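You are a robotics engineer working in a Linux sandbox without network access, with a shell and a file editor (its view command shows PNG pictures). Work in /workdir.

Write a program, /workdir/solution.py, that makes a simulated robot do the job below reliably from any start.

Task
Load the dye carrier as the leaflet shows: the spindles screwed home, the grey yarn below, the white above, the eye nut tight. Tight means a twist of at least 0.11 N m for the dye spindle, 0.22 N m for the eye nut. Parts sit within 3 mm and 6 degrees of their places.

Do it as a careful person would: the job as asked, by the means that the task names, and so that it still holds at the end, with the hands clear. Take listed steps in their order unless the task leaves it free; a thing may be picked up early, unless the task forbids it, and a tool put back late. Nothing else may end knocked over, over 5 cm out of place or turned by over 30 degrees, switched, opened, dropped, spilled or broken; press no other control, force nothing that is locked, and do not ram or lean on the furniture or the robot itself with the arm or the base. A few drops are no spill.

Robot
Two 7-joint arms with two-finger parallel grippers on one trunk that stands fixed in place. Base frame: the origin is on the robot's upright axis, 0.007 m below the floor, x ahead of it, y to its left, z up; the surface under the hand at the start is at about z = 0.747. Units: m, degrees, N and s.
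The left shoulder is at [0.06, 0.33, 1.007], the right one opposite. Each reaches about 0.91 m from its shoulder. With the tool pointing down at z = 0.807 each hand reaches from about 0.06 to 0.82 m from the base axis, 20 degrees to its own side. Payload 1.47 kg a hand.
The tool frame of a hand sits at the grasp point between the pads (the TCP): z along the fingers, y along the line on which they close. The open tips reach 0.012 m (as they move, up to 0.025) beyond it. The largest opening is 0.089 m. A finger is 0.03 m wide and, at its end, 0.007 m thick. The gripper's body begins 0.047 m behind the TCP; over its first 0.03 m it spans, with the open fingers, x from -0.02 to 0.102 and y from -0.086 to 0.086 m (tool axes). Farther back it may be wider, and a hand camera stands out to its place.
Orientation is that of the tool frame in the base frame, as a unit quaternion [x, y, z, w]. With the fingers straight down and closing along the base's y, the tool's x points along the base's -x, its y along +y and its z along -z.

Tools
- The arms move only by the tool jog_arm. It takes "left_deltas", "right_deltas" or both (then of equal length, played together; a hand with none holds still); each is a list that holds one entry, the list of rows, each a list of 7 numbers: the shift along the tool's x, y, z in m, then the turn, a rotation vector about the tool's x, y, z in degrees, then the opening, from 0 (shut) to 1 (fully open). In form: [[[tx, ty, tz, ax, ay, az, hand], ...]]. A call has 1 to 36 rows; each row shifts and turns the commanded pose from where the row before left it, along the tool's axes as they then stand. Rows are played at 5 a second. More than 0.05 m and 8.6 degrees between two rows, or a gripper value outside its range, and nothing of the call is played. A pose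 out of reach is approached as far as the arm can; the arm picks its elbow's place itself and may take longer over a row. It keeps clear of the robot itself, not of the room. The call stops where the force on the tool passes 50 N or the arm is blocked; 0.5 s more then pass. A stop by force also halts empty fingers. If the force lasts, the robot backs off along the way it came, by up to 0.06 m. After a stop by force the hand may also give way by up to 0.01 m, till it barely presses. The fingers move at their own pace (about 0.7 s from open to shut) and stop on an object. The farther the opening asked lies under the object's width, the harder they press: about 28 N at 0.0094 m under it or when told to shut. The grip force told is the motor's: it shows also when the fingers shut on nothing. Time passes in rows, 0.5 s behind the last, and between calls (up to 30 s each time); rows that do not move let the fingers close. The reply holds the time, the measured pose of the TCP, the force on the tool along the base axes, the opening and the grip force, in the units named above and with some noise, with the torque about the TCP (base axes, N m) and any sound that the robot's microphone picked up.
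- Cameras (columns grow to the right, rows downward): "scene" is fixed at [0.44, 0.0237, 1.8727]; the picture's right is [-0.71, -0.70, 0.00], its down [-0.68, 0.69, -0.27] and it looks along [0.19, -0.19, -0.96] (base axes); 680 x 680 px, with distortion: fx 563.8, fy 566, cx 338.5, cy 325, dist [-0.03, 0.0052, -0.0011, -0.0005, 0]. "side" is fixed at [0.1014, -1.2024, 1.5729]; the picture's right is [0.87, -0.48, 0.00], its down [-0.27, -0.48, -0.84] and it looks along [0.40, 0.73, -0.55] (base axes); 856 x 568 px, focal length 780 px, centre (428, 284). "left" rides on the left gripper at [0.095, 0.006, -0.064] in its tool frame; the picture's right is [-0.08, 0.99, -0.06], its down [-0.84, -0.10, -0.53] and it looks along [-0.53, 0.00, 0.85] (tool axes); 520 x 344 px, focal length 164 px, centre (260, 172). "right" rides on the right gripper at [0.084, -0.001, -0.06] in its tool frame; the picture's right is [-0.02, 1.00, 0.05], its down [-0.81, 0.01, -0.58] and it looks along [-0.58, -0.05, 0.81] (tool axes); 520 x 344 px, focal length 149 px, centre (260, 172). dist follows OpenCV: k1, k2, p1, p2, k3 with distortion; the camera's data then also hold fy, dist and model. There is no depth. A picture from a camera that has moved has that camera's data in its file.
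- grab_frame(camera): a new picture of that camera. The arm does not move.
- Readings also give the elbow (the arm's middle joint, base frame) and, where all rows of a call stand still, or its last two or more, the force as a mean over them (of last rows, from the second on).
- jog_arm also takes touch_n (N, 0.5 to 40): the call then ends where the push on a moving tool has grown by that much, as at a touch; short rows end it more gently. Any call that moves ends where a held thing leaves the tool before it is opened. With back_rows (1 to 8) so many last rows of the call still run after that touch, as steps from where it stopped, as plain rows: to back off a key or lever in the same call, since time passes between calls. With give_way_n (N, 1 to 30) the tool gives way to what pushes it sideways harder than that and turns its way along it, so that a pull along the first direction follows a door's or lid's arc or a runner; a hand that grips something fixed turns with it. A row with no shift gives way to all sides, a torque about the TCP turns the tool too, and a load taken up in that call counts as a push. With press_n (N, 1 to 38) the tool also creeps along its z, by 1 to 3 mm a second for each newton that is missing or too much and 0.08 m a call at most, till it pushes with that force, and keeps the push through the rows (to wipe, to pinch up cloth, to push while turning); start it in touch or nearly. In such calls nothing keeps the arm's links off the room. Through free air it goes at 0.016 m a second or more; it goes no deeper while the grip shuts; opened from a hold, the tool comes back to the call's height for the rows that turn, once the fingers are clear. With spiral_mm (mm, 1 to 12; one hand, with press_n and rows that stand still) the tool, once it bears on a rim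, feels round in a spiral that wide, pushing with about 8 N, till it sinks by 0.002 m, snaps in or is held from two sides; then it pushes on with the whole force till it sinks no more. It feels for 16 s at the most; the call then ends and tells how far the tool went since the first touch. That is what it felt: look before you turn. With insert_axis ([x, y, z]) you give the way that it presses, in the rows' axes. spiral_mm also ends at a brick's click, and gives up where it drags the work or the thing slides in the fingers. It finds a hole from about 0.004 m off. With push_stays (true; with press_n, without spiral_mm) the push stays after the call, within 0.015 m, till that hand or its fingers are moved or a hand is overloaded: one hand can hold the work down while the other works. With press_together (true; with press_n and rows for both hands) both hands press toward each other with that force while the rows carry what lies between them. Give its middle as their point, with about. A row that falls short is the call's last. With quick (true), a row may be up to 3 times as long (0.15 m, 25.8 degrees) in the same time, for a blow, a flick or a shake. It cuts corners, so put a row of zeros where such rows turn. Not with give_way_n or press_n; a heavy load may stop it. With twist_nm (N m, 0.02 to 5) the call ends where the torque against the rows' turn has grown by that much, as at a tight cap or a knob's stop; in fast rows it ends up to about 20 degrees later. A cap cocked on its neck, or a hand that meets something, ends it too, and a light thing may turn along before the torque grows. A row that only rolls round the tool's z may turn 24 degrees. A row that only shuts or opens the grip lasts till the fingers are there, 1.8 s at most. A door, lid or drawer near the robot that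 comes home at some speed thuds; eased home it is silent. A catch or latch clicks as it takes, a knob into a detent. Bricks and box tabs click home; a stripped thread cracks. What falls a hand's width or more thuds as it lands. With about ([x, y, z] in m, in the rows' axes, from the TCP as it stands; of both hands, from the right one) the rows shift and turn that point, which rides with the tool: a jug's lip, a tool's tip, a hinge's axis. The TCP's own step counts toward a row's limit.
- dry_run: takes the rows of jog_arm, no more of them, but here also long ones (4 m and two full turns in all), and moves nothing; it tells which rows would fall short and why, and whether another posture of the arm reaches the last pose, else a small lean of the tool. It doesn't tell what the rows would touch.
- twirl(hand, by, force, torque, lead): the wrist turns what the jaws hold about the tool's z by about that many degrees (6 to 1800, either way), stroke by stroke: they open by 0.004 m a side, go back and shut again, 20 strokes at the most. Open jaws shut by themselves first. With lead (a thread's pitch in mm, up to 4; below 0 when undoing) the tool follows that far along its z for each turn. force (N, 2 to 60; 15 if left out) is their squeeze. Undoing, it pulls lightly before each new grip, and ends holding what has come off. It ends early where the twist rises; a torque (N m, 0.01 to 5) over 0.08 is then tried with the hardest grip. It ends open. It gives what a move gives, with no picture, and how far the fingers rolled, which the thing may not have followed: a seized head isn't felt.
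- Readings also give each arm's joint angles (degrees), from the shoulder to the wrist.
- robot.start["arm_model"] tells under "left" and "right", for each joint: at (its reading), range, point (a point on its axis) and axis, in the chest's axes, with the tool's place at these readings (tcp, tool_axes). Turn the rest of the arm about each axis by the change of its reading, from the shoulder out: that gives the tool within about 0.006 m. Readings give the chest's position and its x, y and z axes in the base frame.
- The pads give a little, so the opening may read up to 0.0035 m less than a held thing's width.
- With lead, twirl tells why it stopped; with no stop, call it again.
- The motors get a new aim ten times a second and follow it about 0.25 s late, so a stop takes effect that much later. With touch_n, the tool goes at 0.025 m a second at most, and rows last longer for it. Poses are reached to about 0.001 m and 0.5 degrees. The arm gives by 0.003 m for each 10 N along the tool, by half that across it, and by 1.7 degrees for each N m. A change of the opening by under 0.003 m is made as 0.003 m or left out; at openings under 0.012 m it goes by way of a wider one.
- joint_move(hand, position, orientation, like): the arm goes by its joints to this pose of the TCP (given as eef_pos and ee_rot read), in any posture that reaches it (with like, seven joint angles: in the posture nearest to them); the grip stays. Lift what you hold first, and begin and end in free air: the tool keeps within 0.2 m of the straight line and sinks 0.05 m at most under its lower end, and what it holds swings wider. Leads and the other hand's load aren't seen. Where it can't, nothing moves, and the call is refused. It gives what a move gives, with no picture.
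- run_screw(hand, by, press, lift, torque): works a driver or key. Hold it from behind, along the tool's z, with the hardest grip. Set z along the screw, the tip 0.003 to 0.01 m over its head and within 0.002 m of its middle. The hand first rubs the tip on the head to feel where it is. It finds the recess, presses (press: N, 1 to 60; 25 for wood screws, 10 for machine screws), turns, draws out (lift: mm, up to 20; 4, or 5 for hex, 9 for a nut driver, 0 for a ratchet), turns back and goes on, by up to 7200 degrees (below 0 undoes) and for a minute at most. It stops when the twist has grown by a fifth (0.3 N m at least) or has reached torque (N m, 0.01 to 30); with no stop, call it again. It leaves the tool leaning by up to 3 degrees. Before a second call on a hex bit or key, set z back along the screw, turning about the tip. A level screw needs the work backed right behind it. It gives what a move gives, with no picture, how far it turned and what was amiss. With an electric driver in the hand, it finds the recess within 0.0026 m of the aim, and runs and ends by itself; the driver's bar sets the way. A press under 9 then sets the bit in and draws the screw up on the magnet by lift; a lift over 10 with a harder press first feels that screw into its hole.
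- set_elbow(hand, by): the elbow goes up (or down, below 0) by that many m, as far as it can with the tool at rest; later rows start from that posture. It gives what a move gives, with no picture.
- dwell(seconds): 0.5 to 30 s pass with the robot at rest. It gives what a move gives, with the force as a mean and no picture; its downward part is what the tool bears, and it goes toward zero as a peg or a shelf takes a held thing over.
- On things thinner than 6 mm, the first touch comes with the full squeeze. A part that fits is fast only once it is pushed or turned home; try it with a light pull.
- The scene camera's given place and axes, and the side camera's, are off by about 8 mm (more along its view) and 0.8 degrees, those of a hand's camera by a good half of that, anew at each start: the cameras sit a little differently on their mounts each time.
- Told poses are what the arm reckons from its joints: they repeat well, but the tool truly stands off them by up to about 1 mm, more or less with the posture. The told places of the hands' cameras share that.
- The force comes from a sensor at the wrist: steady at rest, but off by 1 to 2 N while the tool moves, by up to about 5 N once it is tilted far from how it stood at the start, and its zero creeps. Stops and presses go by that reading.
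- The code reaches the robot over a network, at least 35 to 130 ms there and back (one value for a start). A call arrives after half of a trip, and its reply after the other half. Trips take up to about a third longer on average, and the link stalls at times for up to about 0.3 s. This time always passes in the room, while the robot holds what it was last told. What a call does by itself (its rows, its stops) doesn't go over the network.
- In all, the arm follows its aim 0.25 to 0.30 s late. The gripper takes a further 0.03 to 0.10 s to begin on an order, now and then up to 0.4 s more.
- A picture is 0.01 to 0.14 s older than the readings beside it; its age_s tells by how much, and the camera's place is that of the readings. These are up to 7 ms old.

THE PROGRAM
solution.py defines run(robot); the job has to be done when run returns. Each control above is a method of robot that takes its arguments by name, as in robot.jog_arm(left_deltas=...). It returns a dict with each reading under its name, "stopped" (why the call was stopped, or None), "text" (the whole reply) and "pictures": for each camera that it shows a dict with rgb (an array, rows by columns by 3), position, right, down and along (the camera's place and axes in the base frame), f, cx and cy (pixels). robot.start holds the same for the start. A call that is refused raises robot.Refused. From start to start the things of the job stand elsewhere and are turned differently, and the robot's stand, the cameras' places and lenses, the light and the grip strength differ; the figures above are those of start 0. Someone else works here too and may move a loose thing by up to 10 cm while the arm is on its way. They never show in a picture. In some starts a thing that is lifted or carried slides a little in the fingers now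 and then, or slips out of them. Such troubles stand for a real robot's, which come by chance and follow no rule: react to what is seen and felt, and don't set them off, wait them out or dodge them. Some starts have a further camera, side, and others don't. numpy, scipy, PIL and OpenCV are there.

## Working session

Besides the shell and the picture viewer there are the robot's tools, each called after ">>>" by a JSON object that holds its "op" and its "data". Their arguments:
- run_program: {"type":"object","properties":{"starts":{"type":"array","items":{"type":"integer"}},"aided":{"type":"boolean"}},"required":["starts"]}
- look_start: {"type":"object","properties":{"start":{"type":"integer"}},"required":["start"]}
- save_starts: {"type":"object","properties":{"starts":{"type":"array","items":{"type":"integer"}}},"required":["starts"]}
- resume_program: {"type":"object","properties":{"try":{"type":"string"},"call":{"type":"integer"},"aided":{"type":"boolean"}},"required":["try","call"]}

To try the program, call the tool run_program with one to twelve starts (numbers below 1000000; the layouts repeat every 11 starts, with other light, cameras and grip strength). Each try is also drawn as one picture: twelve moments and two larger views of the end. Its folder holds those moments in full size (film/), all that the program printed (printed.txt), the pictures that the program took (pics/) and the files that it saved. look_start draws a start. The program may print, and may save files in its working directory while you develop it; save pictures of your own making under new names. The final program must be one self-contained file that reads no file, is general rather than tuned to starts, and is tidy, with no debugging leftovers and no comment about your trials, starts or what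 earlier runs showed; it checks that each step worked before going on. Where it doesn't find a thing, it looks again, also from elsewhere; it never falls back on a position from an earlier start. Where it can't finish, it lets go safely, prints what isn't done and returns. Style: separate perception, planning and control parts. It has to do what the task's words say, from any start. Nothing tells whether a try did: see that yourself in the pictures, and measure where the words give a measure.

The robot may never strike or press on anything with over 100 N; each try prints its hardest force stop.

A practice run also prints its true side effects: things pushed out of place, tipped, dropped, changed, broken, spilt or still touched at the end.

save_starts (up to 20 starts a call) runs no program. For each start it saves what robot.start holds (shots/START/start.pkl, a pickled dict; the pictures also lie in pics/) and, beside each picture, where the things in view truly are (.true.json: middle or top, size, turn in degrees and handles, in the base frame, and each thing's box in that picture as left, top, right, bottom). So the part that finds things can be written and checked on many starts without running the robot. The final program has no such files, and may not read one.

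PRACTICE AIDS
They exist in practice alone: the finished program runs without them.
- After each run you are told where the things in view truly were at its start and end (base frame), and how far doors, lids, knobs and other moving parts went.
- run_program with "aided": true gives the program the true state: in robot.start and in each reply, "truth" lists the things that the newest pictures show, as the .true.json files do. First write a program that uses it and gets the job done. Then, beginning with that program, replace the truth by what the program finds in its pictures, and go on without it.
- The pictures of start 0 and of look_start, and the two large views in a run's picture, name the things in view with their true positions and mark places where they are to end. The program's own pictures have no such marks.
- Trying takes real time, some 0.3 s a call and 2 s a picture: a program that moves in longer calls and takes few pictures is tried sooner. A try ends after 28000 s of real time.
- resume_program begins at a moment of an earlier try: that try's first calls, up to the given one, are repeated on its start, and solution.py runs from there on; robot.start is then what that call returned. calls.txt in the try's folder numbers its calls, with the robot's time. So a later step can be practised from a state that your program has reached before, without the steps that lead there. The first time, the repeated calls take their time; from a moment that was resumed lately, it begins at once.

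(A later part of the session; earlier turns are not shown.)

```bash
cd /workdir && cat src/80_job.py src/90_load.py
```

```text
# ======================================================================================================================
# Control: both hands at the table
# ======================================================================================================================

MOUNT_SLACK = (0.004, 0.004, 0.01, 0.5, 0.5, 0.5)
CALIBRATION_VIEWS = ((0, -140, 0.15), (0, -50, 0.2), (30, 0, 0.17), (0, 50, 0.14), (0, 140, 0.19))


class Workshop:
    """Both hands at the table: looking, fetching and laying down."""

    def __init__(self, robot):
        self.link = Link(robot)
        self.hands = [Hand(side, self.link) for side in ("left", "right")]
        self.arms = [hand.arm for hand in self.hands]
        self.scene = Scene()
        self.planner = Planner(self.scene, self.arms)
        self.place_of_trouble = TABLE_MIDDLE.mean(0)

    def hand_of(self, arm):
        return self.hands[self.arms.index(arm)]

    def other(self, hand):
        return self.hands[1 - self.hands.index(hand)]

    # Getting about

    def travel(self, hand, posture, alone=True):
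        """Swings a hand to a posture.  Unless the two work together, the other one gets out of the way first."""
        if posture is None:
            raise Mishap(f"the {hand.side} arm doesn't reach")
        if alone:
            self.park(self.other(hand))
        cloud = np.vstack([self.planner.cloud(), self.other(hand).bulk])
        route = Router(hand.arm, hand.width, hand.load, cloud, self.scene.table).route(hand.posture, posture)
        if route is None:
            raise Mishap(f"the {hand.side} arm has no clear way")
        for waypoint in route:
            hand.swing(waypoint)

    def is_parked(self, hand):
        return hand.pose.gap(hand.arm.pose(PARKED))[0] < 0.03

    def park(self, hand):
        if not self.is_parked(hand):
            self.travel(hand, PARKED, alone=False)

    def let_go(self, hand):
        """Frees a hand, wherever it is, and draws it back.  What it holds is laid down, unless that is stuck fast."""
        self.place_of_trouble, hand.aim = hand.pose.p, hand.pose
        if hand.load is not None:
            base, held = self.scene.base, hand.held
            rise = base.foot + base.height + 0.03 - held.foot if held.is_near(base) else 0.02
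            if rise <= 0 or not hand.play(hand.line([hand.aim.shifted(rise * Z)], SLOW), touch_n=12):
                return self.lay_down(hand)
        hand.open(max(hand.opening, hand.width + 0.012))
        hand.play(hand.line([hand.aim.shifted(0.07 * unit(0.5 * Z - hand.aim.z))], SLOW), touch_n=12)
        self.park(hand)

    def withdraw(self):
        """Brings both hands, empty, out of the way."""
        for hand in sorted(self.hands, key=lambda hand: (hand.load is not None, -abs(hand.pose.p[1]))):
            if not self.is_parked(hand):
                self.let_go(hand)
                self.park(hand)

    # Looking and measuring

    def survey(self):
        for hand in sorted(self.hands, key=lambda hand: -abs(hand.pose.p[1])):
            self.park(hand)
        view = View(self.link.picture("scene"))
        view.table_tone = view.tone_at(TABLE_MIDDLE)
        self.scene.read_overhead(view)
        if self.scene.base is None:
            raise Mishap("the base isn't to be seen")

    def look_from(self, hand, posture):
        hand.open(FULL_WIDTH)
        self.travel(hand, posture)
        return hand.look()

    def lacks(self, kind):
        return len(self.scene.parts(kind)) < len(self.scene.wanted([kind]))

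    def find(self, kind):
        """The loose parts of a kind.  If one is lacking, it is sought from above, then with the hands' cameras."""
        if self.lacks(kind):
            self.survey()
        for arm, posture in self.planner.lookouts(self.place_of_trouble) if self.lacks(kind) else ():
            self.scene.seek(self.look_from(self.hand_of(arm), posture), kind)
            if not self.lacks(kind):
                break
        if not self.scene.parts(kind):
            raise Mishap(f"no {kind.name} is to be seen")
        return self.scene.parts(kind)

    def touch(self, hand, point, doubt):
        """The height of the surface at a point, which may be `doubt` off, as felt with the shut finger tips."""
        tips = point + finger_tip(0) * Z
        above = tips + (doubt + 0.05) * Z
        if norm(level(hand.pose.p - point)) > 0.006:
            self.travel(hand, hand.arm.posture(Pose(above, axes(-Z, point - hand.arm.shoulder))))
        hand.open(0.0)
        pose = Pose(tips, axes(-Z, hand.aim.x))
        hand.move(pose.shifted(doubt * Z))
        if doubt > 0.02 and hand.feel(pose.shifted(-doubt * Z)):
            hand.move(hand.aim.shifted(0.003 * Z))
        if not hand.feel(hand.aim.shifted(-min(2 * doubt, 0.04) * Z), speed=CREEP):
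            raise Mishap(f"the {hand.side} fingers felt nothing where something should be")
        height = hand.pose.p[2] - finger_tip(0)
        hand.move(pose.at_height(above[2]))
        return height

    def touch_table(self):
        places = [(cost + 4 * norm(place - (0.5, 0, place[2])), place, hand) for hand in self.hands
                  for cost, place in self.planner.free_places(0.045, [hand.arm])]
        if not places:
            raise Mishap("there is no bare place at which to touch the table")
        _, place, hand = min(places, key=lambda entry: entry[0])
        self.scene.set_table(self.touch(hand, place, 0.04))

    def look_at_base(self):
        """Finds the base with the nearer hand's camera."""
        base = self.scene.base
        hand = min(self.hands, key=lambda hand: norm(base.pose.p - hand.arm.shoulder))
        outward = bearing(base.pose.p - hand.arm.shoulder)
        for lean, turn in product((15, 30), (0, 60, -60)):
            posture = self.planner.viewing(hand.arm, base.middle, lean, outward + turn, 0.18)
            if posture is not None and self.scene.read_close(self.look_from(hand, posture), base, 0.05):
                return
        raise Mishap("the base isn't where it was")

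    def calibrate(self, hand):
        """Looks at the base from all sides, which tells both how the camera sits and where the base stands.

        The first hand to do so also feels how high the post is, and so how large the kit.
        """
        scene, base = self.scene, self.scene.base
        outward = bearing(base.pose.p - hand.arm.shoulder)
        postures = [self.planner.viewing(hand.arm, base.middle, lean, outward + turn, distance)
                    for lean, turn, distance in CALIBRATION_VIEWS]
        views = [self.look_from(hand, posture) for posture in postures if posture is not None]
        slack = Slack((0.01, 0.01, 0), (0, 0, 5), 0.02, MOUNT_SLACK)
        found = scene.locate(views[0], base, 0.03, 0.05) if len(views) > 2 else None
        found = found and fit(views, found, slack, (9, 7, 5, 3, 2))
        if found is None or found.score < 0.6:
            raise Mishap(f"the base doesn't show clearly to the {hand.side} camera")
        base.pose = found.pose
        if not scene.base_measured:
            scale = (self.touch(hand, found.point(POST_TOP * Z), 0.012) - scene.table) / POST_TOP
            if abs(scale - found.scale) > 0.04:
                raise Mishap("the post isn't as high as it looks")
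            scene.set_scale(scale)
        base.pose = fit(views, base, replace(slack, scale=0), (5, 3, 2, 1.5, 1.5)).pose
        hand.mount, hand.calibrated, scene.base_measured = views[0].mount, True, True

    # Making ready

    def bring_base(self):
        """Slides the base to where the arms reach all of it, and measures it there."""
        for _ in range(6):
            self.look_at_base()
            way, blockers = self.planner.base_way()
            if norm(way[-1] - way[0]) < 0.025 and self.planner.workers:
                break
            strips = [(a, b, self.scene.base.radius + 0.02) for a, b in zip(way, way[1:])]
            for thing in blockers:
                self.shift(thing, strips)
            self.slide_base(way[1], strips)
        if not self.planner.workers:
            raise Mishap("the base is out of reach")
        for hand in map(self.hand_of, self.planner.workers):
            if not hand.calibrated:
                self.calibrate(hand)

    def slide_base(self, goal, keep_clear):
        base = self.scene.base
        plan = self.make_room(lambda planner: planner.sliding(goal), base.pose.p, keep_clear)
        if plan is None:
            raise Mishap("there is no room to take hold of the base")
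        hand, grasp = self.hand_of(plan.arm), plan.option
        hand.open(grasp.opening)
        self.travel(hand, plan.posture)
        if hand.feel(grasp.pose, 5):
            raise Mishap("the hand met something on its way to the post")
        self.scene.forget_survey(base)
        hand.grip(grasp.width)
        stopped = hand.play(hand.line([grasp.pose.shifted(level(goal - base.pose.p))], SLOW))
        base.pose = base.pose.shifted(level(hand.pose.p - grasp.pose.p))
        if stopped:
            raise Mishap("the base doesn't slide")
        hand.open(grasp.opening)
        hand.aim = hand.pose
        hand.move(replace(grasp, pose=hand.aim).hover, speed=0.08)

    def make_room(self, planning, point, keep_clear=(), staying=()):
        """What planning(planner) gives, once the loose parts that stand in its way have been moved off the point."""
        plan = planning(self.planner)
        blockers = self.planner.blockers(planning, point, staying) if plan is None else []
        for thing in blockers:
            self.shift(thing, [*keep_clear, (point, point, norm(thing.middle - point) + 0.05)], staying)
        return planning(self.planner) if blockers else plan

    # Taking and laying down

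    def pick(self, thing, plan, square):
        """Looks at a thing from above, takes it and lifts it.  Gives the hand, or None if the look showed no way."""
        hand = self.hand_of(plan.arm)
        for _ in range(4):
            if not self.scene.read_close(self.look_from(hand, plan.posture), thing, 0.005 if hand.calibrated else 0.02):
                raise Mishap(f"the {thing.kind.name} isn't where it was")
            if square and hand.arm not in self.planner.takers(thing):
                return None
            plan = self.planner.grasp(thing, [hand.arm], square, hand.posture)
            if plan is None:
                return None
            distance, angle = hand.pose.gap(plan.option.hover)
            if distance < 0.03 and angle < 25 and np.abs(plan.posture - hand.posture).max() < 40:
                break
        else:
            self.travel(hand, plan.posture)
        grasp = plan.option
        self.descend(hand, grasp)
        hand.grip(grasp.width)
        hand.hold(thing)
        self.scene.take(thing)
        if square and thing.stands:
            hand.note_load()
        hand.move(hand.aim.shifted(0.015 * Z), grasp.hover, speed=0.08)
        return hand

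    def descend(self, hand, grasp):
        """Brings the open fingers down round a thing.  If they belong just over the table, they feel for it first."""
        hand.opening = grasp.opening
        hand.move(grasp.hover, grasp.pose.toward(grasp.hover, 0.7))
        near = grasp.pose.shifted(0.003 * Z)
        grounded = lowest(gripper_boxes(grasp.width), grasp.pose) < self.scene.table + 2 * FLOOR_GAP
        if hand.feel(near if grounded else grasp.pose, 4) and hand.pose.gap(grasp.pose)[0] > 0.002:
            raise Mishap(f"the {hand.side} fingers came down on something")
        if grounded:
            swing_down = (finger_tip(grasp.width) - finger_tip(hand.width)) * -grasp.pose.z[2]
            if not hand.feel(grasp.pose.shifted(-(swing_down + 0.005) * Z), 3, CREEP):
                raise Mishap("the table wasn't felt")
            hand.move(grasp.pose.at_height(hand.pose.p[2] + swing_down + FLOOR_GAP))

    def lay_down(self, hand, keep_clear=()):
        """Lays what a hand holds on a free place of the table."""
        for _ in range(3):
            plans = (self.planner.setting_down(hand.arm, hand.posture, hand.load, hand.width, keep_clear, share)
                     for share in (1, 0.6, 0))
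            plan = next(filter(None, plans), None)
            if plan is None:
                break
            pose, thing = plan.option @ hand.load.pose.inverse(), hand.load.at(plan.option)
            self.travel(hand, plan.posture)
            hand.move(pose.shifted(0.055 * Z))
            if not hand.feel(pose.shifted(0.003 * Z)):
                hand.feel(pose.shifted(-0.006 * Z), speed=CREEP)
            if hand.pose.p[2] < pose.p[2] + 0.012:
                self.scene.loose.append(thing)
                hand.open(hand.width + 0.012)
                hand.move(hand.aim.shifted(HOVER * unit(Z - 2 * pose.z)), speed=0.1)
                return
            hand.move(pose.shifted(HOVER * Z))
            hand.load = read_load(hand.look(), hand.load, hand.pose)
            keep_clear = [*keep_clear, (thing.middle, thing.middle, thing.extent + 0.05)]
        raise Mishap(f"there is no place for the {hand.load.kind.name}")

    def shift(self, thing, keep_clear=(), staying=()):
        """Moves a thing, unless that has been done, to a free place where it can be taken squarely."""
        for _ in range(3):
            if thing not in self.scene.loose:
                return
            plan = self.make_room(lambda planner: planner.grasp(thing, self.arms, False),
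                                  thing.middle, keep_clear, [*staying, thing])
            if plan is None:
                break
            hand = self.pick(thing, plan, False)
            if hand is not None:
                return self.lay_down(hand, keep_clear)
        raise Mishap(f"there is no way to take the {thing.kind.name}")

    def fetch(self, kind):
        """Has a worker hold a part of this kind upright and from above; gives the hand.

        A part that has come to lie on the base goes first.
        """
        planner, base = self.planner, self.scene.base
        for _ in range(6):
            parts = self.find(kind)
            parts = [thing for thing in parts if norm(level(thing.middle - base.middle)) < base.radius + 0.01] or parts
            plans = [(planner.grasp(thing, planner.takers(thing), True), thing) for thing in parts]
            plans = [(plan.cost + self.is_parked(self.hand_of(plan.arm)), plan, thing) for plan, thing in plans if plan]
            if not plans:
                self.shift(next((thing for thing in parts if planner.grasp(thing, self.arms, False)), parts[0]))
                continue
            _, plan, thing = min(plans, key=lambda entry: entry[0])
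            hand = self.pick(thing, plan, True)
            if hand is not None:
                return hand if thing.stands else self.pass_over(hand)
        raise Mishap(f"there is no way to take a {kind.name}")

    def pass_over(self, giver):
        """One hand turns its load upright, and the other takes it from above; gives that hand."""
        taker = self.other(giver)
        plan = self.planner.passing(giver.arm, giver.posture, giver.load, giver.width, taker.arm)
        if plan is None:
            raise Mishap(f"there is no room to pass the {giver.load.kind.name} on")
        posture, hold = plan.option
        self.travel(giver, posture)
        giver.load = read_load(giver.look(), giver.load, giver.pose)
        taker.open(hold.opening)
        self.travel(taker, plan.posture, alone=False)
        giver.check_load()
        thing = giver.held
        pose = thing.pose @ hold.pose
        taker.move(pose.shifted(-0.045 * pose.z))
        if taker.feel(pose, 3):
            raise Mishap(f"the {taker.side} fingers came down on something")
        taker.grip(hold.width)
        giver.open(giver.width + 0.02)
        taker.hold(thing)
        giver.move(giver.aim.shifted(-0.06 * giver.aim.z))
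        self.park(giver)
        taker.check_load()
        taker.note_load()
        return taker
# ======================================================================================================================
# Control: loading the carrier
# ======================================================================================================================

STACK = (GREY, SPACER, WHITE, CONE)
SPINDLE_TWIST, NUT_TWIST = 0.2, 0.34
ATTEMPTS = 6


def search_offsets(step):
    """Level offsets at which to try a fit: none, then two widening rounds."""
    return [np.zeros(3), *(step * heading(np.arange(0, 360, 60))), *(2 * step * heading(np.arange(15, 360, 36)))]


class Job(Workshop):
    """The steps of the leaflet.  Each of them can be begun anew after a mishap."""

    def steps(self):
        """What each step achieves, its method and its arguments."""
        steps = [("the table's height felt", self.touch_table), ("the base within reach", self.bring_base)]
        for number, seat in enumerate(SEATS, 1):
            steps += [(f"spindle {number} started", self.start_screw, SPINDLE, seat + SPINDLE_FOOT * Z, BOSS_TOP),
                      (f"spindle {number} screwed home", self.run_spindle_down),
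                      (f"spindle {number} tight", self.tighten_spindle)]
        height = SPINDLE_FOOT + COLLAR_TOP
        for kind in STACK:
            steps += [(f"{kind.name} {number} on", self.stack, kind, seat + height * Z)
                      for number, seat in enumerate(SEATS, 1)]
            height += kind.shape.height
        height = POST_SHOULDER
        for kind in (STAR, WASHER):
            steps.append((f"{kind.name} on", self.stack, kind, height * Z))
            height += kind.shape.height
        return steps + [("eye nut started", self.start_screw, NUT, height * Z, POST_TOP),
                        ("eye nut tight", self.tighten_nut)]

    def part_at(self, kind, place, yaw=0.0):
        """A part at a place of the kit's drawing, in the base's frame."""
        return Thing(kind, Pose(self.scene.scale * place, rotation(yaw * Z)), self.scene.scale)

    def check_base(self, view, held=None):
        if not self.scene.read_base(view, held):
            raise Mishap("the base isn't where it was")

    def bring_over(self, hand, place, lowest_foot, entry):
        """Holds the load over its place and looks at both; gives the tool's pose with the load's foot at `entry`."""
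        scene, kind = self.scene, hand.load.kind
        yaws = SEAT_BEARINGS if kind is STAR else range(0, 360, 10)
        targets = [(0, (scene.base.pose @ self.part_at(kind, place, yaw).pose).at_height(lowest_foot)) for yaw in yaws]
        if kind in (SPINDLE, NUT):
            targets = self.planner.wound_back(hand.arm, hand.load, targets)
        cloud, lift = self.planner.cloud(), entry - lowest_foot + 0.035
        cloud = cloud[(cloud[:, 2] > lowest_foot + 0.002) & (norm(level(cloud - scene.base.point(place))) > 0.012)]
        plan = self.planner.placing(hand.arm, hand.load, hand.width, targets, lift, hand.posture, cloud)
        if plan is None:
            raise Mishap(f"the {hand.side} hand can't bring the {kind.name} to its place")
        target = scene.base.pose.inverse() @ plan.option
        self.travel(hand, plan.posture)
        view = hand.look()
        hand.follow_load(view)
        self.check_base(view, hand.held)
        return (scene.base.pose @ target).at_height(entry) @ hand.load.pose.inverse()

    # Threads

    def start_screw(self, kind, place, thread_top):
        """Sets a spindle or the nut on its thread and turns it till it holds against a light pull."""
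        hand = self.fetch(kind)
        top = self.scene.base.point(thread_top * Z)[2]
        entry = self.bring_over(hand, place, top, top)
        for offset in search_offsets(0.0015)[:7]:
            hand.move(entry.shifted(offset + 0.015 * Z))
            hand.settle(entry.shifted(offset + 0.006 * Z))
            if not hand.feel(hand.aim.shifted(-0.018 * Z), 3, CREEP):
                raise Mishap(f"the {kind.name} didn't meet its thread")
            began, axis = hand.posture, hand.held.pose.p
            hand.turn(min(hand.arm.roll_room(began)[1] - 3, 300), axis, press_n=5, twist_nm=0.15)
            turned = hand.aim
            if hand.is_held_fast():
                hand.load = None
                self.scene.mounted.append(self.part_at(kind, place))
                return
            hand.move(turned.at_height(entry.p[2] + 0.015))
            hand.roll(hand.arm.roll_sign * (began[6] - hand.posture[6]))
        raise Mishap(f"the thread of the {kind.name} didn't catch")

    def reach_top(self, top, tips, width, opening):
        """Has a hand stand over the point `top` with its open tips at the height `tips`; gives the hand."""
        for hand in self.hands:
            if norm(level(hand.pose.p - top)) < 0.008:
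                hand.open(opening)
                hand.move(Pose(level(top) + hand.pose.p[2] * Z, axes(-Z, hand.aim.x)))
                return hand
        hand = self.hand_of(min(self.planner.workers, key=lambda arm: norm(top - arm.shoulder)))
        local = self.scene.base.pose.local(top)
        pose = Pose(level(top) + (tips + finger_tip(width)) * Z, axes(-Z, top - hand.arm.shoulder))
        self.check_base(self.look_from(hand, hand.arm.posture(pose.at_height(top[2] + 0.07))))
        pose = pose.shifted(level(self.scene.base.pose.apply(local) - top))
        hand.open(opening)
        hand.settle(pose.at_height(top[2] + 0.04))
        if hand.feel(hand.aim.at_height(pose.p[2]), 4):
            raise Mishap(f"the {hand.side} fingers came down on something")
        return hand

    def check_height(self, hand, part):
        """Lifts the open hand off a screwed part and feels whether the part's top is where it belongs."""
        top = part.pose.p + part.height * Z
        hand.move(hand.aim.at_height(top[2] + 0.045))
        rise = self.touch(hand, top, 0.014) - top[2]
        if rise > 0.003:
            raise Mishap(f"the {part.kind.name} stands {rise * 1000:.0f} mm too high")

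    def run_spindle_down(self):
        spindle = self.scene.on_base[-1]
        top, width = spindle.point(SPINDLE_LENGTH * Z), 2 * ROD_RADIUS * spindle.scale
        hand = self.reach_top(top, top[2] - 0.032, width, width + 0.012)
        left, stops = 360 * STUD_LENGTH * spindle.scale / THREAD_PITCH, 0
        while left > 0 and stops < 2:
            hand.roll(hand.arm.roll_room(hand.posture)[0] + 3)
            began = hand.posture
            hand.grip(width)
            stopped = hand.roll(hand.arm.roll_room(began)[1] - 3, THREAD_PITCH, twist_nm=0.07)
            turned = abs(hand.posture[6] - began[6])
            left -= max(turned, 40)
            stops = stops + 1 if stopped and turned < 40 else 0
            hand.open(width + 0.012)
        self.check_height(hand, spindle)

    def tighten_spindle(self):
        """The thin rod slips in the pads before it is tight, so the last twist is given at the collar."""
        scene, spindle = self.scene, self.scene.on_base[-1]
        for arc in (30, 18):
            plan = self.make_room(lambda planner: planner.tightening(spindle, arc), spindle.pose.p)
            if plan is not None:
                break
        else:
            raise Mishap("there is no room to take the spindle by its collar")
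        hand, grasp, planned = self.hand_of(plan.arm), plan.option, scene.base.pose
        hand.open(grasp.opening)
        self.travel(hand, plan.posture)
        self.check_base(hand.look())
        grasp, spindle = replace(grasp, pose=scene.base.pose @ planned.inverse() @ grasp.pose), scene.on_base[-1]
        hand.move(grasp.hover)
        if hand.feel(grasp.pose, 5) and hand.pose.gap(grasp.pose)[0] > 0.003:
            raise Mishap("the hand met something on its way to the collar")
        start = hand.aim
        for _ in range(6):
            tight = hand.wrench(spindle.pose.p, grasp.width, SPINDLE_TWIST, arc, 2)
            hand.open(grasp.opening)
            hand.move(start)
            if tight:
                break
        else:
            raise Mishap("the spindle doesn't come tight")
        hand.move(grasp.hover, speed=0.08)
        if len(scene.mounted) == SPINDLE.count:
            scene.base.kind = CARRIER

    def take_eye(self, hand, width, opening):
        """Grips the nut's eye by its flat sides, whichever way it faces."""
        for _ in range(2):
            if hand.shuts_on(width):
                return
            hand.open(opening)
            hand.roll(60 if hand.arm.roll_room(hand.posture)[1] > 60 else -120)
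        hand.grip(width)

    def tighten_nut(self):
        nut = self.scene.on_base[-1]
        width, opening = 2 * EYE_WIRE * nut.scale, 2 * nut.radius + 0.01
        tips = self.scene.base.point((POST_TOP + NUT_BODY) * Z)[2]
        hand = self.reach_top(nut.pose.p + (nut.height + 0.015) * Z, tips, width, opening)
        for _ in range(26):
            if hand.arm.roll_room(hand.posture)[0] < -180:
                hand.roll(-180)
            self.take_eye(hand, width, opening)
            stopped = hand.roll(min(180, hand.arm.roll_room(hand.posture)[1]), THREAD_PITCH, 12, twist_nm=0.1)
            hand.open(opening)
            arc = min(30, hand.arm.roll_room(hand.posture)[1])
            tight = stopped and hand.wrench(nut.pose.p, width, NUT_TWIST, arc, 1)
            hand.open(opening)
            if tight:
                return self.check_height(hand, nut)
        raise Mishap("the eye nut doesn't come tight")

    # Rings

    def stack(self, kind, place):
        """Sees to it that a part sits on its spindle or on the post.  After a mishap it may be there already."""
        part = self.part_at(kind, place)
        rise = self.inspect(part) if self.lacks(kind) else None
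        if rise is None:
            hand = self.fetch(kind)
            seated = self.thread_on(hand, place)
            rise = self.scene.height_on_peg(hand.look(), part)
            if rise is not None and seated:
                rise = 0
            if rise is None or rise > 0.005:
                rise = self.inspect(part)
        if rise is None or rise > 0.009:
            raise Mishap(f"the {kind.name} isn't down in its place")
        self.scene.mounted.append(part)

    def thread_on(self, hand, place):
        """Puts the held part over its peg, and lets go as low as the peg allows, which comes up against the palm.

        Tells whether the part was felt to touch down in its place.
        """
        base, kind = self.scene.base, hand.load.kind
        seat = base.point(place)[2]
        top = base.point((SPINDLE_FOOT + SPINDLE_LENGTH if kind in STACK else POST_TOP) * Z)[2]
        deepest = max(seat, top - (hand.pose.p - hand.held.pose.p)[2] - PALM + 0.006)
        entry = self.bring_over(hand, place, deepest, top)
        for offset in search_offsets(0.0015 if kind in STACK else 0.001):
            hand.move(entry.shifted(offset + 0.012 * Z))
            hand.settle(entry.shifted(offset + 0.005 * Z))
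            if not hand.feel(hand.aim.shifted(-0.013 * Z), 7 if kind.shape is PACKAGE else 3.5, CREEP):
                break
            hand.move(hand.aim.at_height(entry.p[2] + 0.007))
        else:
            raise Mishap(f"the {kind.name} doesn't go on")
        end = entry.p[2] - (top - deepest)
        touched = hand.feel(Pose(hand.pose.p, hand.aim.R).at_height(end + 0.002), 5)
        if not touched and deepest == seat:
            touched = hand.feel(hand.aim.at_height(end - 0.003), 3, CREEP)
        seated = touched and hand.held.foot < seat + 0.0025
        hand.open(hand.width + 0.012)
        hand.move(hand.aim.at_height(entry.p[2] + 0.04))
        return seated

    def inspect(self, part):
        """How far above its place a part sits, as seen from the side, or None if it isn't there."""
        base = self.scene.base
        middle = base.pose.apply(part.middle)
        workers = sorted(map(self.hand_of, self.planner.workers), key=self.is_parked)
        for turn, hand in product((0, 40, -40, 80, -80, 130, -130, 180), workers):
            yaw = bearing(middle - base.middle) + turn
            posture = self.planner.viewing(hand.arm, middle + 0.1 * heading(yaw), 0, yaw, 0.12)
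            if posture is not None:
                view = self.look_from(hand, posture)
                self.check_base(view)
                return self.scene.height_on_peg(view, part)
        raise Mishap(f"there is no view of the place of the {part.kind.name}")

    # The whole

    def persist(self, method, *arguments):
        """Does a step, with a fresh look at everything after each mishap; tells whether it was done."""
        for attempt in range(ATTEMPTS):
            try:
                if attempt:
                    self.withdraw()
                if attempt or self.scene.base is None:
                    self.survey()
                if self.scene.base_measured and not self.planner.workers:
                    self.bring_base()
                method(*arguments)
                return True
            except Mishap as mishap:
                print(f"Trouble: {mishap}.")
        return False

    def run(self):
        steps = self.steps()
        while steps and self.persist(*steps[0][1:]):
            steps.pop(0)
        self.persist(self.withdraw)
        print("Not done: " + ", ".join(step[0] for step in steps) + "." if steps else "The carrier is loaded.")


def run(robot):
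    Job(robot).run()
```

```bash
cd /workdir && cat src/70_hand.py src/50_arm.py
```

```text
# ======================================================================================================================
# Control: one hand
# ======================================================================================================================

ROW_TIME = 0.2
MOST_ROWS = 36
TURN_PER_ROW = 8.4
ROLL_PER_ROW = 23.5
FAST, SLOW, CREEP = 0.15, 0.025, 0.008


class Mishap(Exception):
    """A step didn't go as it should have."""


class Refusal(Mishap):
    """The robot refused a call, and nothing moved."""


class Link:
    """The robot's controls, and its latest readings."""

    def __init__(self, robot):
        self.robot, self.readings = robot, robot.start

    def call(self, control, **arguments):
        try:
            reply = getattr(self.robot, control)(**arguments)
        except self.robot.Refused as refusal:
            raise Refusal(f"{control} was refused: {refusal}") from refusal
        if "left_eef_pos" in reply:
            self.readings = reply
        return reply

    def picture(self, camera):
        return self.call("grab_frame", camera=camera)["pictures"][camera]


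class Hand:
    """Moves one hand and checks the outcome.

    `aim` is the pose last commanded, from which the next rows go on.  `load` is what it holds, in the tool's frame.
    """

    def __init__(self, side, link):
        self.side, self.link = side, link
        self.arm = Arm(side, link.robot.start)
        self.aim, self.opening = self.pose, self.width
        self.load, self.load_width, self.load_look = None, 0.0, None
        self.mount, self.calibrated, self.table_tone = Pose(), False, None

    def reading(self, name):
        return np.array(self.link.readings[f"{self.side}_{name}"])

    @property
    def pose(self):
        return Pose(self.reading("eef_pos"), Rotation.from_quat(self.reading("ee_rot")).as_matrix())

    @property
    def posture(self):
        return self.reading("joint angles")

    @property
    def width(self):
        return float(self.reading("width"))

    @property
    def force(self):
        return self.reading("wrist_force")

    @property
    def held(self):
        return self.load.at(self.pose @ self.load.pose)

    @property
    def bulk(self):
        """Points on the arm, the gripper and its load."""
        held = [self.held.skin] if self.load else []
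        return np.vstack([self.arm.limbs(self.posture), self.pose.apply(self.arm.skin(self.width)), *held])

    def look(self):
        """A picture from the hand's camera, with the gripper as a blind."""
        hulls = np.array([Box(low, high).hulls[0] for low, high in gripper_boxes(self.width)])
        blinds = placed_hulls(hulls, self.pose, grown=0.001 if self.calibrated else 0.005)
        view = View(self.link.picture(self.side), self.mount, blinds, self.table_tone)
        if self.table_tone is None:
            self.table_tone = view.table_tone = view.tone_at(TABLE_MIDDLE)
        return view

    def check_load(self):
        if self.load is not None and self.width < self.load_width - 0.006:
            name, self.load = self.load.kind.name, None
            raise Mishap(f"the {name} slipped out of the {self.side} hand")

    def check_arrival(self, stopped, tolerance=0.004):
        distance, angle = self.pose.gap(self.aim)
        if stopped or distance > tolerance or angle > 3:
            self.aim = self.pose
            raise Mishap(f"the {self.side} hand " + (f"was stopped: {stopped}" if stopped else "fell short of its aim"))

    def next_row(self, pose):
        """The row that takes the aim on to a pose.  The aim keeps account of how the robot rounds it."""
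        step = self.aim.inverse() @ pose
        shift, turn = np.round(step.p, 4), np.round(rotation_vector(step.R), 2)
        self.aim = self.aim @ Pose(shift, rotation(turn))
        return [float(number) for number in (*shift, *turn, min(self.opening / FULL_WIDTH, 1))]

    def play(self, poses, **options):
        """Plays one row for each pose; gives the reason for a stop, if there was one."""
        for first in range(0, len(poses), MOST_ROWS):
            path = [self.aim, *poses[first:first + MOST_ROWS]]
            rows = [self.next_row(pose) for pose in path[1:]]
            reply = self.link.call("jog_arm", **{f"{self.side}_deltas": [rows]}, **options)
            if reply["stopped"] and "touch_n" in options:
                way = unit(path[-1].p - path[0].p)
                self.aim = min(path, key=lambda pose: norm(pose.p - self.pose.p))
                self.aim = self.aim.shifted(way * ((self.pose.p - self.aim.p) @ way))
            elif reply["stopped"]:
                self.aim = self.pose
            elif "press_n" in options:
                self.aim = self.aim.at_height(self.pose.p[2])
            self.check_load()
            if reply["stopped"]:
                return reply["stopped"]
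        return None

    def line(self, poses, speed):
        """Poses a row apart on straight lines from the aim through these."""
        path = []
        for before, after in zip([self.aim, *poses], poses):
            distance, angle = before.gap(after)
            count = int(np.ceil(max(distance / (speed * ROW_TIME), angle / TURN_PER_ROW, 1)))
            path += [before.toward(after, (k + 1) / count) for k in range(count)]
        return path

    def move(self, *poses, speed=FAST, tolerance=0.004):
        stopped = self.play(self.line(poses, speed))
        if not stopped and self.pose.gap(self.aim)[0] > 0.0015 and norm(self.force) < 4:
            self.aim = self.pose
            stopped = self.play(self.line(poses[-1:], SLOW))
        self.check_arrival(stopped, tolerance)

    def settle(self, pose):
        """Goes to a pose, and nudges the aim till the tool stands right over or under it."""
        self.move(pose)
        for _ in range(4):
            error = level(pose.p - self.pose.p)
            if norm(error) < 0.0006:
                break
            self.play([self.aim.shifted(0.6 * error)])

    def feel(self, pose, force=3.0, speed=SLOW):
        """Goes toward a pose till something is touched; tells whether it was."""
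        stopped = self.play(self.line([pose], speed), touch_n=force)
        if not stopped:
            self.check_arrival(stopped)
        return bool(stopped)

    def is_held_fast(self):
        """Whether the tool stays where it is under a light upward pull."""
        height = self.pose.p[2]
        self.play(self.line([self.aim.shifted(0.009 * Z)], CREEP), touch_n=8)
        return self.pose.p[2] < height + 0.002

    def turn(self, angle, axis, lead=0.0, rate=TURN_PER_ROW, **options):
        """Turns clockwise, seen from above, about the upright through `axis`, sinking by `lead` in each full turn."""
        return self.play([self.aim.turned(rotation(-done * Z), axis).shifted(-lead * done / 360 * Z)
                          for done in spaced(0, angle, rate)[1:]], **options)

    def roll(self, angle, lead=0.0, rate=ROLL_PER_ROW, **options):
        """Rolls about the tool's own z, which may go faster than other turns."""
        return self.play([self.aim @ Pose(lead * done / 360 * Z, rotation(done * Z))
                          for done in spaced(0, angle, rate)[1:]], **options)

    def twist(self, axis):
        """The clockwise twist that the sensor reads about the upright through a point."""
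        return (self.reading("wrist_torque") + np.cross(self.pose.p - axis, self.force))[2]

    def wrench(self, axis, width, torque, arc, step):
        """Grips, and turns step by step till the twist, read at rest, is this torque; tells whether it came to that."""
        idle = self.twist(axis)
        self.grip(width)
        for _ in range(int(arc / step)):
            self.turn(step, axis)
            if self.twist(axis) - idle > torque:
                self.link.call("dwell", seconds=0.5)
                if self.twist(axis) - idle > torque:
                    return True
        return False

    def joint_move(self, posture):
        """Goes to a posture in one leg; tells whether the robot agreed to."""
        pose = self.arm.pose(posture)
        try:
            reply = self.link.call("joint_move", hand=self.side, position=pose.p.tolist(), like=posture.tolist(),
                                   orientation=Rotation.from_matrix(pose.R).as_quat().tolist())
        except Refusal:
            return False
        self.aim = pose
        self.check_load()
        self.check_arrival(reply["stopped"], 0.008)
        return True

    def swing(self, posture, splits=4):
        """Goes to a posture by the joints, in legs short enough for the robot to accept."""
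        first = self.posture
        if np.abs(posture - first).max() < 0.3 or self.arm.keeps_near_line(first, posture) and self.joint_move(posture):
            return
        if splits:
            self.swing((first + posture) / 2, splits - 1)
            self.swing(posture, splits - 1)
        elif self.feel(self.arm.pose(posture), 8):
            raise Mishap(f"the {self.side} hand met something on its way")

    def open(self, width):
        self.load = None
        width = min(width, FULL_WIDTH)
        if abs(width - self.opening) > 0.001:
            self.opening = width
            self.play([self.aim])

    def shuts_on(self, width):
        """Shuts the fingers hard; tells whether there is something of this width between them."""
        self.opening = width - 0.014 if width > 0.027 else 0.0
        self.play([self.aim])
        self.load_width = self.width
        return abs(self.width + 0.001 - width) < 0.005

    def grip(self, width):
        if not self.shuts_on(width):
            raise Mishap(f"the {self.side} hand shut to {self.width * 1000:.0f} mm, not on {width * 1000:.0f} mm")

    def hold(self, thing):
        """Notes that this thing is between the pads, which have centred it."""
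        load = self.pose.inverse() @ thing.pose
        load = load.turned(swing(load.z, load.z * (1, 0, 1)), np.zeros(3))
        self.load = thing.at(load.shifted(-load.p[1] * Y))

    def note_load(self):
        """Notes how the load looks now, so that even a small slide shows later."""
        self.load_look = read_load(self.look(), self.load, self.pose)

    def follow_load(self, view):
        """Moves the load by as much as it has slid in the fingers since it was noted."""
        before, seen = self.load_look, read_load(view, self.load_look, self.pose)
        if norm(seen.skin - before.skin).max() > 0.0015 and seen.score > 0.7 * before.score:
            self.load, self.load_look = self.load.at(seen.pose @ before.pose.inverse() @ self.load.pose), seen
# ======================================================================================================================
# Planning: the arms and the room that they need
# ======================================================================================================================

FULL_WIDTH = 0.0888
PAD_HALF = 0.015
PALM = 0.047
WRIST = 0.247
LIMIT_MARGIN = np.array([5, 5, 5, 5, 5, 5, 6])
JOINT_EASE = np.array([1, 1, 0.25, 1, 0.7, 1, 1])
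LIMB_RADII = (0.065, 0.06, 0.048)
FAR = 0.05


def finger_tip(width):
    """How far beyond the TCP the fingers end; they swing forward as they close."""
    return np.sqrt(0.055 ** 2 - (width / 2 - 0.0089) ** 2) - 0.030


def gripper_boxes(width):
    """The low and high corners of the boxes that hold the fingers and the body, in the tool's frame."""
    tip, side = finger_tip(width), width / 2
    finger = np.array([[(-PAD_HALF, side, tip - 0.018), (PAD_HALF, side + 0.0075, tip)],
                       [(-0.016, side, tip - 0.045), (0.016, side + 0.016, tip - 0.018)],
                       [(-0.019, side, tip - 0.062), (0.019, side + 0.032, tip - 0.045)],
                       [(-0.022, side, -0.095), (0.022, 0.058 + 0.37 * width, tip - 0.062)]])
    body = np.array([[(-0.024, -0.055, -0.065), (0.024, 0.055, -PALM)],
                     [(-0.030, -0.058, -0.085), (0.030, 0.058, -0.065)],
                     [(-0.041, -0.058, -0.160), (0.041, 0.058, -0.085)],
                     [(-0.058, -0.022, -0.130), (0.0, 0.022, -0.082)]])
    return np.concatenate([finger, np.sort(finger * (1, -1, 1), axis=1), body])


def box_distances(boxes, points):
    """The distance of each point from the nearest box; below zero inside."""
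    out = np.abs(points[:, None] - boxes.mean(1)) - (boxes[:, 1] - boxes[:, 0]) / 2
    return (norm(np.maximum(out, 0)) + np.minimum(out.max(2), 0)).min(1)


def lowest(boxes, pose):
    """The height of the boxes' lowest corner."""
    return pose.p[2] + (boxes * pose.R[2]).min(1).sum(1).min()


def segment_distances(points, a, b):
    share = np.clip((points - a) @ (b - a) / max((b - a) @ (b - a), 1e-12), 0, 1)
    return norm(points - a - share[:, None] * (b - a))


def tube(a, b, radius):
    """Points on a round limb between two points."""
    ball = radius * unit([way for way in product((-1, 0, 1), repeat=3) if any(way)])
    return np.vstack([a + along * unit(b - a) + ball for along in spaced(0, norm(b - a), 0.03)])


class Arm:
    """The kinematics and the bulk of one arm.  Postures are seven joint angles."""

    def __init__(self, side, start):
        model = start["arm_model"][side]
        chest = Pose(start["chest position"], np.transpose(start["chest axes"]))
        x, _, z = np.array(model["tool_axes"])
        self.rest = np.array(model["at"])
        self.low, self.high = np.transpose(model["range"]) + np.array([LIMIT_MARGIN, -LIMIT_MARGIN])
        self.points, self.axes = chest.apply(model["point"]), unit(np.array(model["axis"]) @ chest.R.T)
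        self.tool = chest @ Pose(model["tcp"], axes(z, x))
        self.shoulder = self.points[0]
        self.outward = np.sign(self.shoulder[1])
        self.roll_sign = np.sign(self.axes[6] @ self.tool.z)
        picture = start["pictures"][side]
        camera = self.tool.local(np.array(picture["position"]) - 0.018 * np.array(picture["along"]))
        self.camera_boxes = np.array([[camera - 0.025, camera + 0.025],
                                      [(0.03, -0.018, -0.145), (camera[0], 0.018, camera[2] - 0.008)]])

    def chain(self, posture):
        """A point on each joint's axis, the axes, and the tool's pose."""
        R, p, points, turns = np.eye(3), np.zeros(3), [], []
        for point, axis, angle in zip(self.points, self.axes, posture - self.rest):
            points.append(R @ point + p)
            turns.append(R @ axis)
            R = R @ rotation(axis * angle)
            p = points[-1] - R @ point
        return np.array(points), np.array(turns), Pose(p, R) @ self.tool

    def pose(self, posture):
        return self.chain(posture)[2]

    def may_reach(self, pose):
        """A quick test that rules out poses that are surely too far."""
        return norm(pose.p - WRIST * pose.z - self.shoulder) < 0.725

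    def solve(self, pose, posture):
        """The posture near this one that reaches the pose, or None."""
        if not self.may_reach(pose):
            return None
        for _ in range(30):
            points, turns, tool = self.chain(posture)
            miss = np.concatenate([pose.p - tool.p, 0.3 * np.radians(rotation_vector(pose.R @ tool.R.T))])
            if norm(miss) < 2e-4:
                return posture
            slopes = np.vstack([np.cross(turns, tool.p - points).T, 0.3 * turns.T]) * JOINT_EASE
            damping = (2e-5 + 0.05 * miss @ miss) * np.eye(6)
            step = np.degrees(JOINT_EASE * (slopes.T @ np.linalg.solve(slopes @ slopes.T + damping, miss)))
            posture = np.clip(posture + step * min(1, 25 / np.abs(step).max()), self.low, self.high)
        return None

    def posture(self, pose):
        """A posture with the elbow up that reaches the pose, or None."""
        wrist = pose.p - 0.2 * pose.z - self.shoulder
        for forearm in (0, 70, -70) if pose.z[2] > -0.9 else (0,):
            seed = np.array([bearing(wrist) * self.axes[0][2], 25, 0, 95, forearm, 60, 0.0])
            tool = self.pose(seed)
            seed[6] = self.roll_sign * bearing(pose.x @ swing(tool.z, pose.z) @ tool.R)
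            posture = self.solve(pose, seed)
            if posture is not None:
                return posture
        return None

    def follow(self, posture, poses):
        """The postures on straight lines through these poses, or None where the arm can't follow them smoothly."""
        postures = [posture]
        for before, after in zip([self.pose(posture), *poses], poses):
            distance, angle = before.gap(after)
            for share in spaced(0, 1, 1 / max(distance / 0.025, angle / 15, 1))[1:]:
                posture = self.solve(before.toward(after, share), postures[-1])
                if posture is None or np.abs(posture - postures[-1]).max() > 30:
                    return None
                postures.append(posture)
        return postures

    def at_height(self, posture, height):
        """A posture like this one with the tool at another height, drawn toward the shoulder where need be."""
        pose = self.pose(posture).at_height(height)
        inward = unit(level(self.shoulder - pose.p))
        for pull in spaced(0, 0.2, 0.04):
            postures = self.follow(posture, [pose.shifted(pull * inward)])
            if postures is not None and postures[-1][3] > 35:
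                return postures[-1]
        return posture

    def keeps_near_line(self, first, last):
        """Whether the tool neither strays nor sags much when the joints go evenly from one posture to another."""
        a, middle, b = (self.pose(posture).p for posture in (first, (first + last) / 2, last))
        return segment_distances(middle[None], a, b)[0] < 0.15 and middle[2] > min(a[2], b[2]) - 0.035

    def roll_room(self, posture):
        """How far the tool can roll backward (below zero) and forward from a posture."""
        return np.sort(self.roll_sign * (np.array([self.low[6], self.high[6]]) - posture[6]))

    def boxes(self, width):
        return np.concatenate([gripper_boxes(width), self.camera_boxes])

    def skin(self, width):
        return np.vstack([Box(low, high, step=0.015).skin for low, high in self.boxes(width)])

    def joints(self, posture):
        """The elbow, the two joints of the wrist and the root of the gripper."""
        points, _, tool = self.chain(posture)
        return np.array([points[3], points[4], tool.p - WRIST * tool.z, tool.p - 0.18 * tool.z])

    def limbs(self, posture):
        """Points on the arm from the shoulder to the wrist."""
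        joints = [self.shoulder, *self.joints(posture)]
        return np.vstack(list(map(tube, joints, joints[1:], (max(LIMB_RADII), *LIMB_RADII))))

    def hand_clearance(self, pose, width, cloud):
        """How far the gripper is from the nearest point, up to FAR."""
        boxes, points = self.boxes(width), pose.local(cloud)
        near = np.all((points > boxes.min((0, 1)) - FAR) & (points < boxes.max((0, 1)) + FAR), axis=1)
        return box_distances(boxes, points[near]).min(initial=FAR)

    def limb_clearance(self, posture, cloud, table):
        """How far the forearm and the wrist are from the nearest point and the table, up to FAR."""
        joints = self.joints(posture)
        cloud = cloud[cloud[:, 2] > joints[:, 2].min() - max(LIMB_RADII) - FAR]
        return min(min(segment_distances(cloud, a, b).min(initial=1), a[2] - table, b[2] - table, FAR + radius) - radius
                   for a, b, radius in zip(joints, joints[1:], LIMB_RADII))
```

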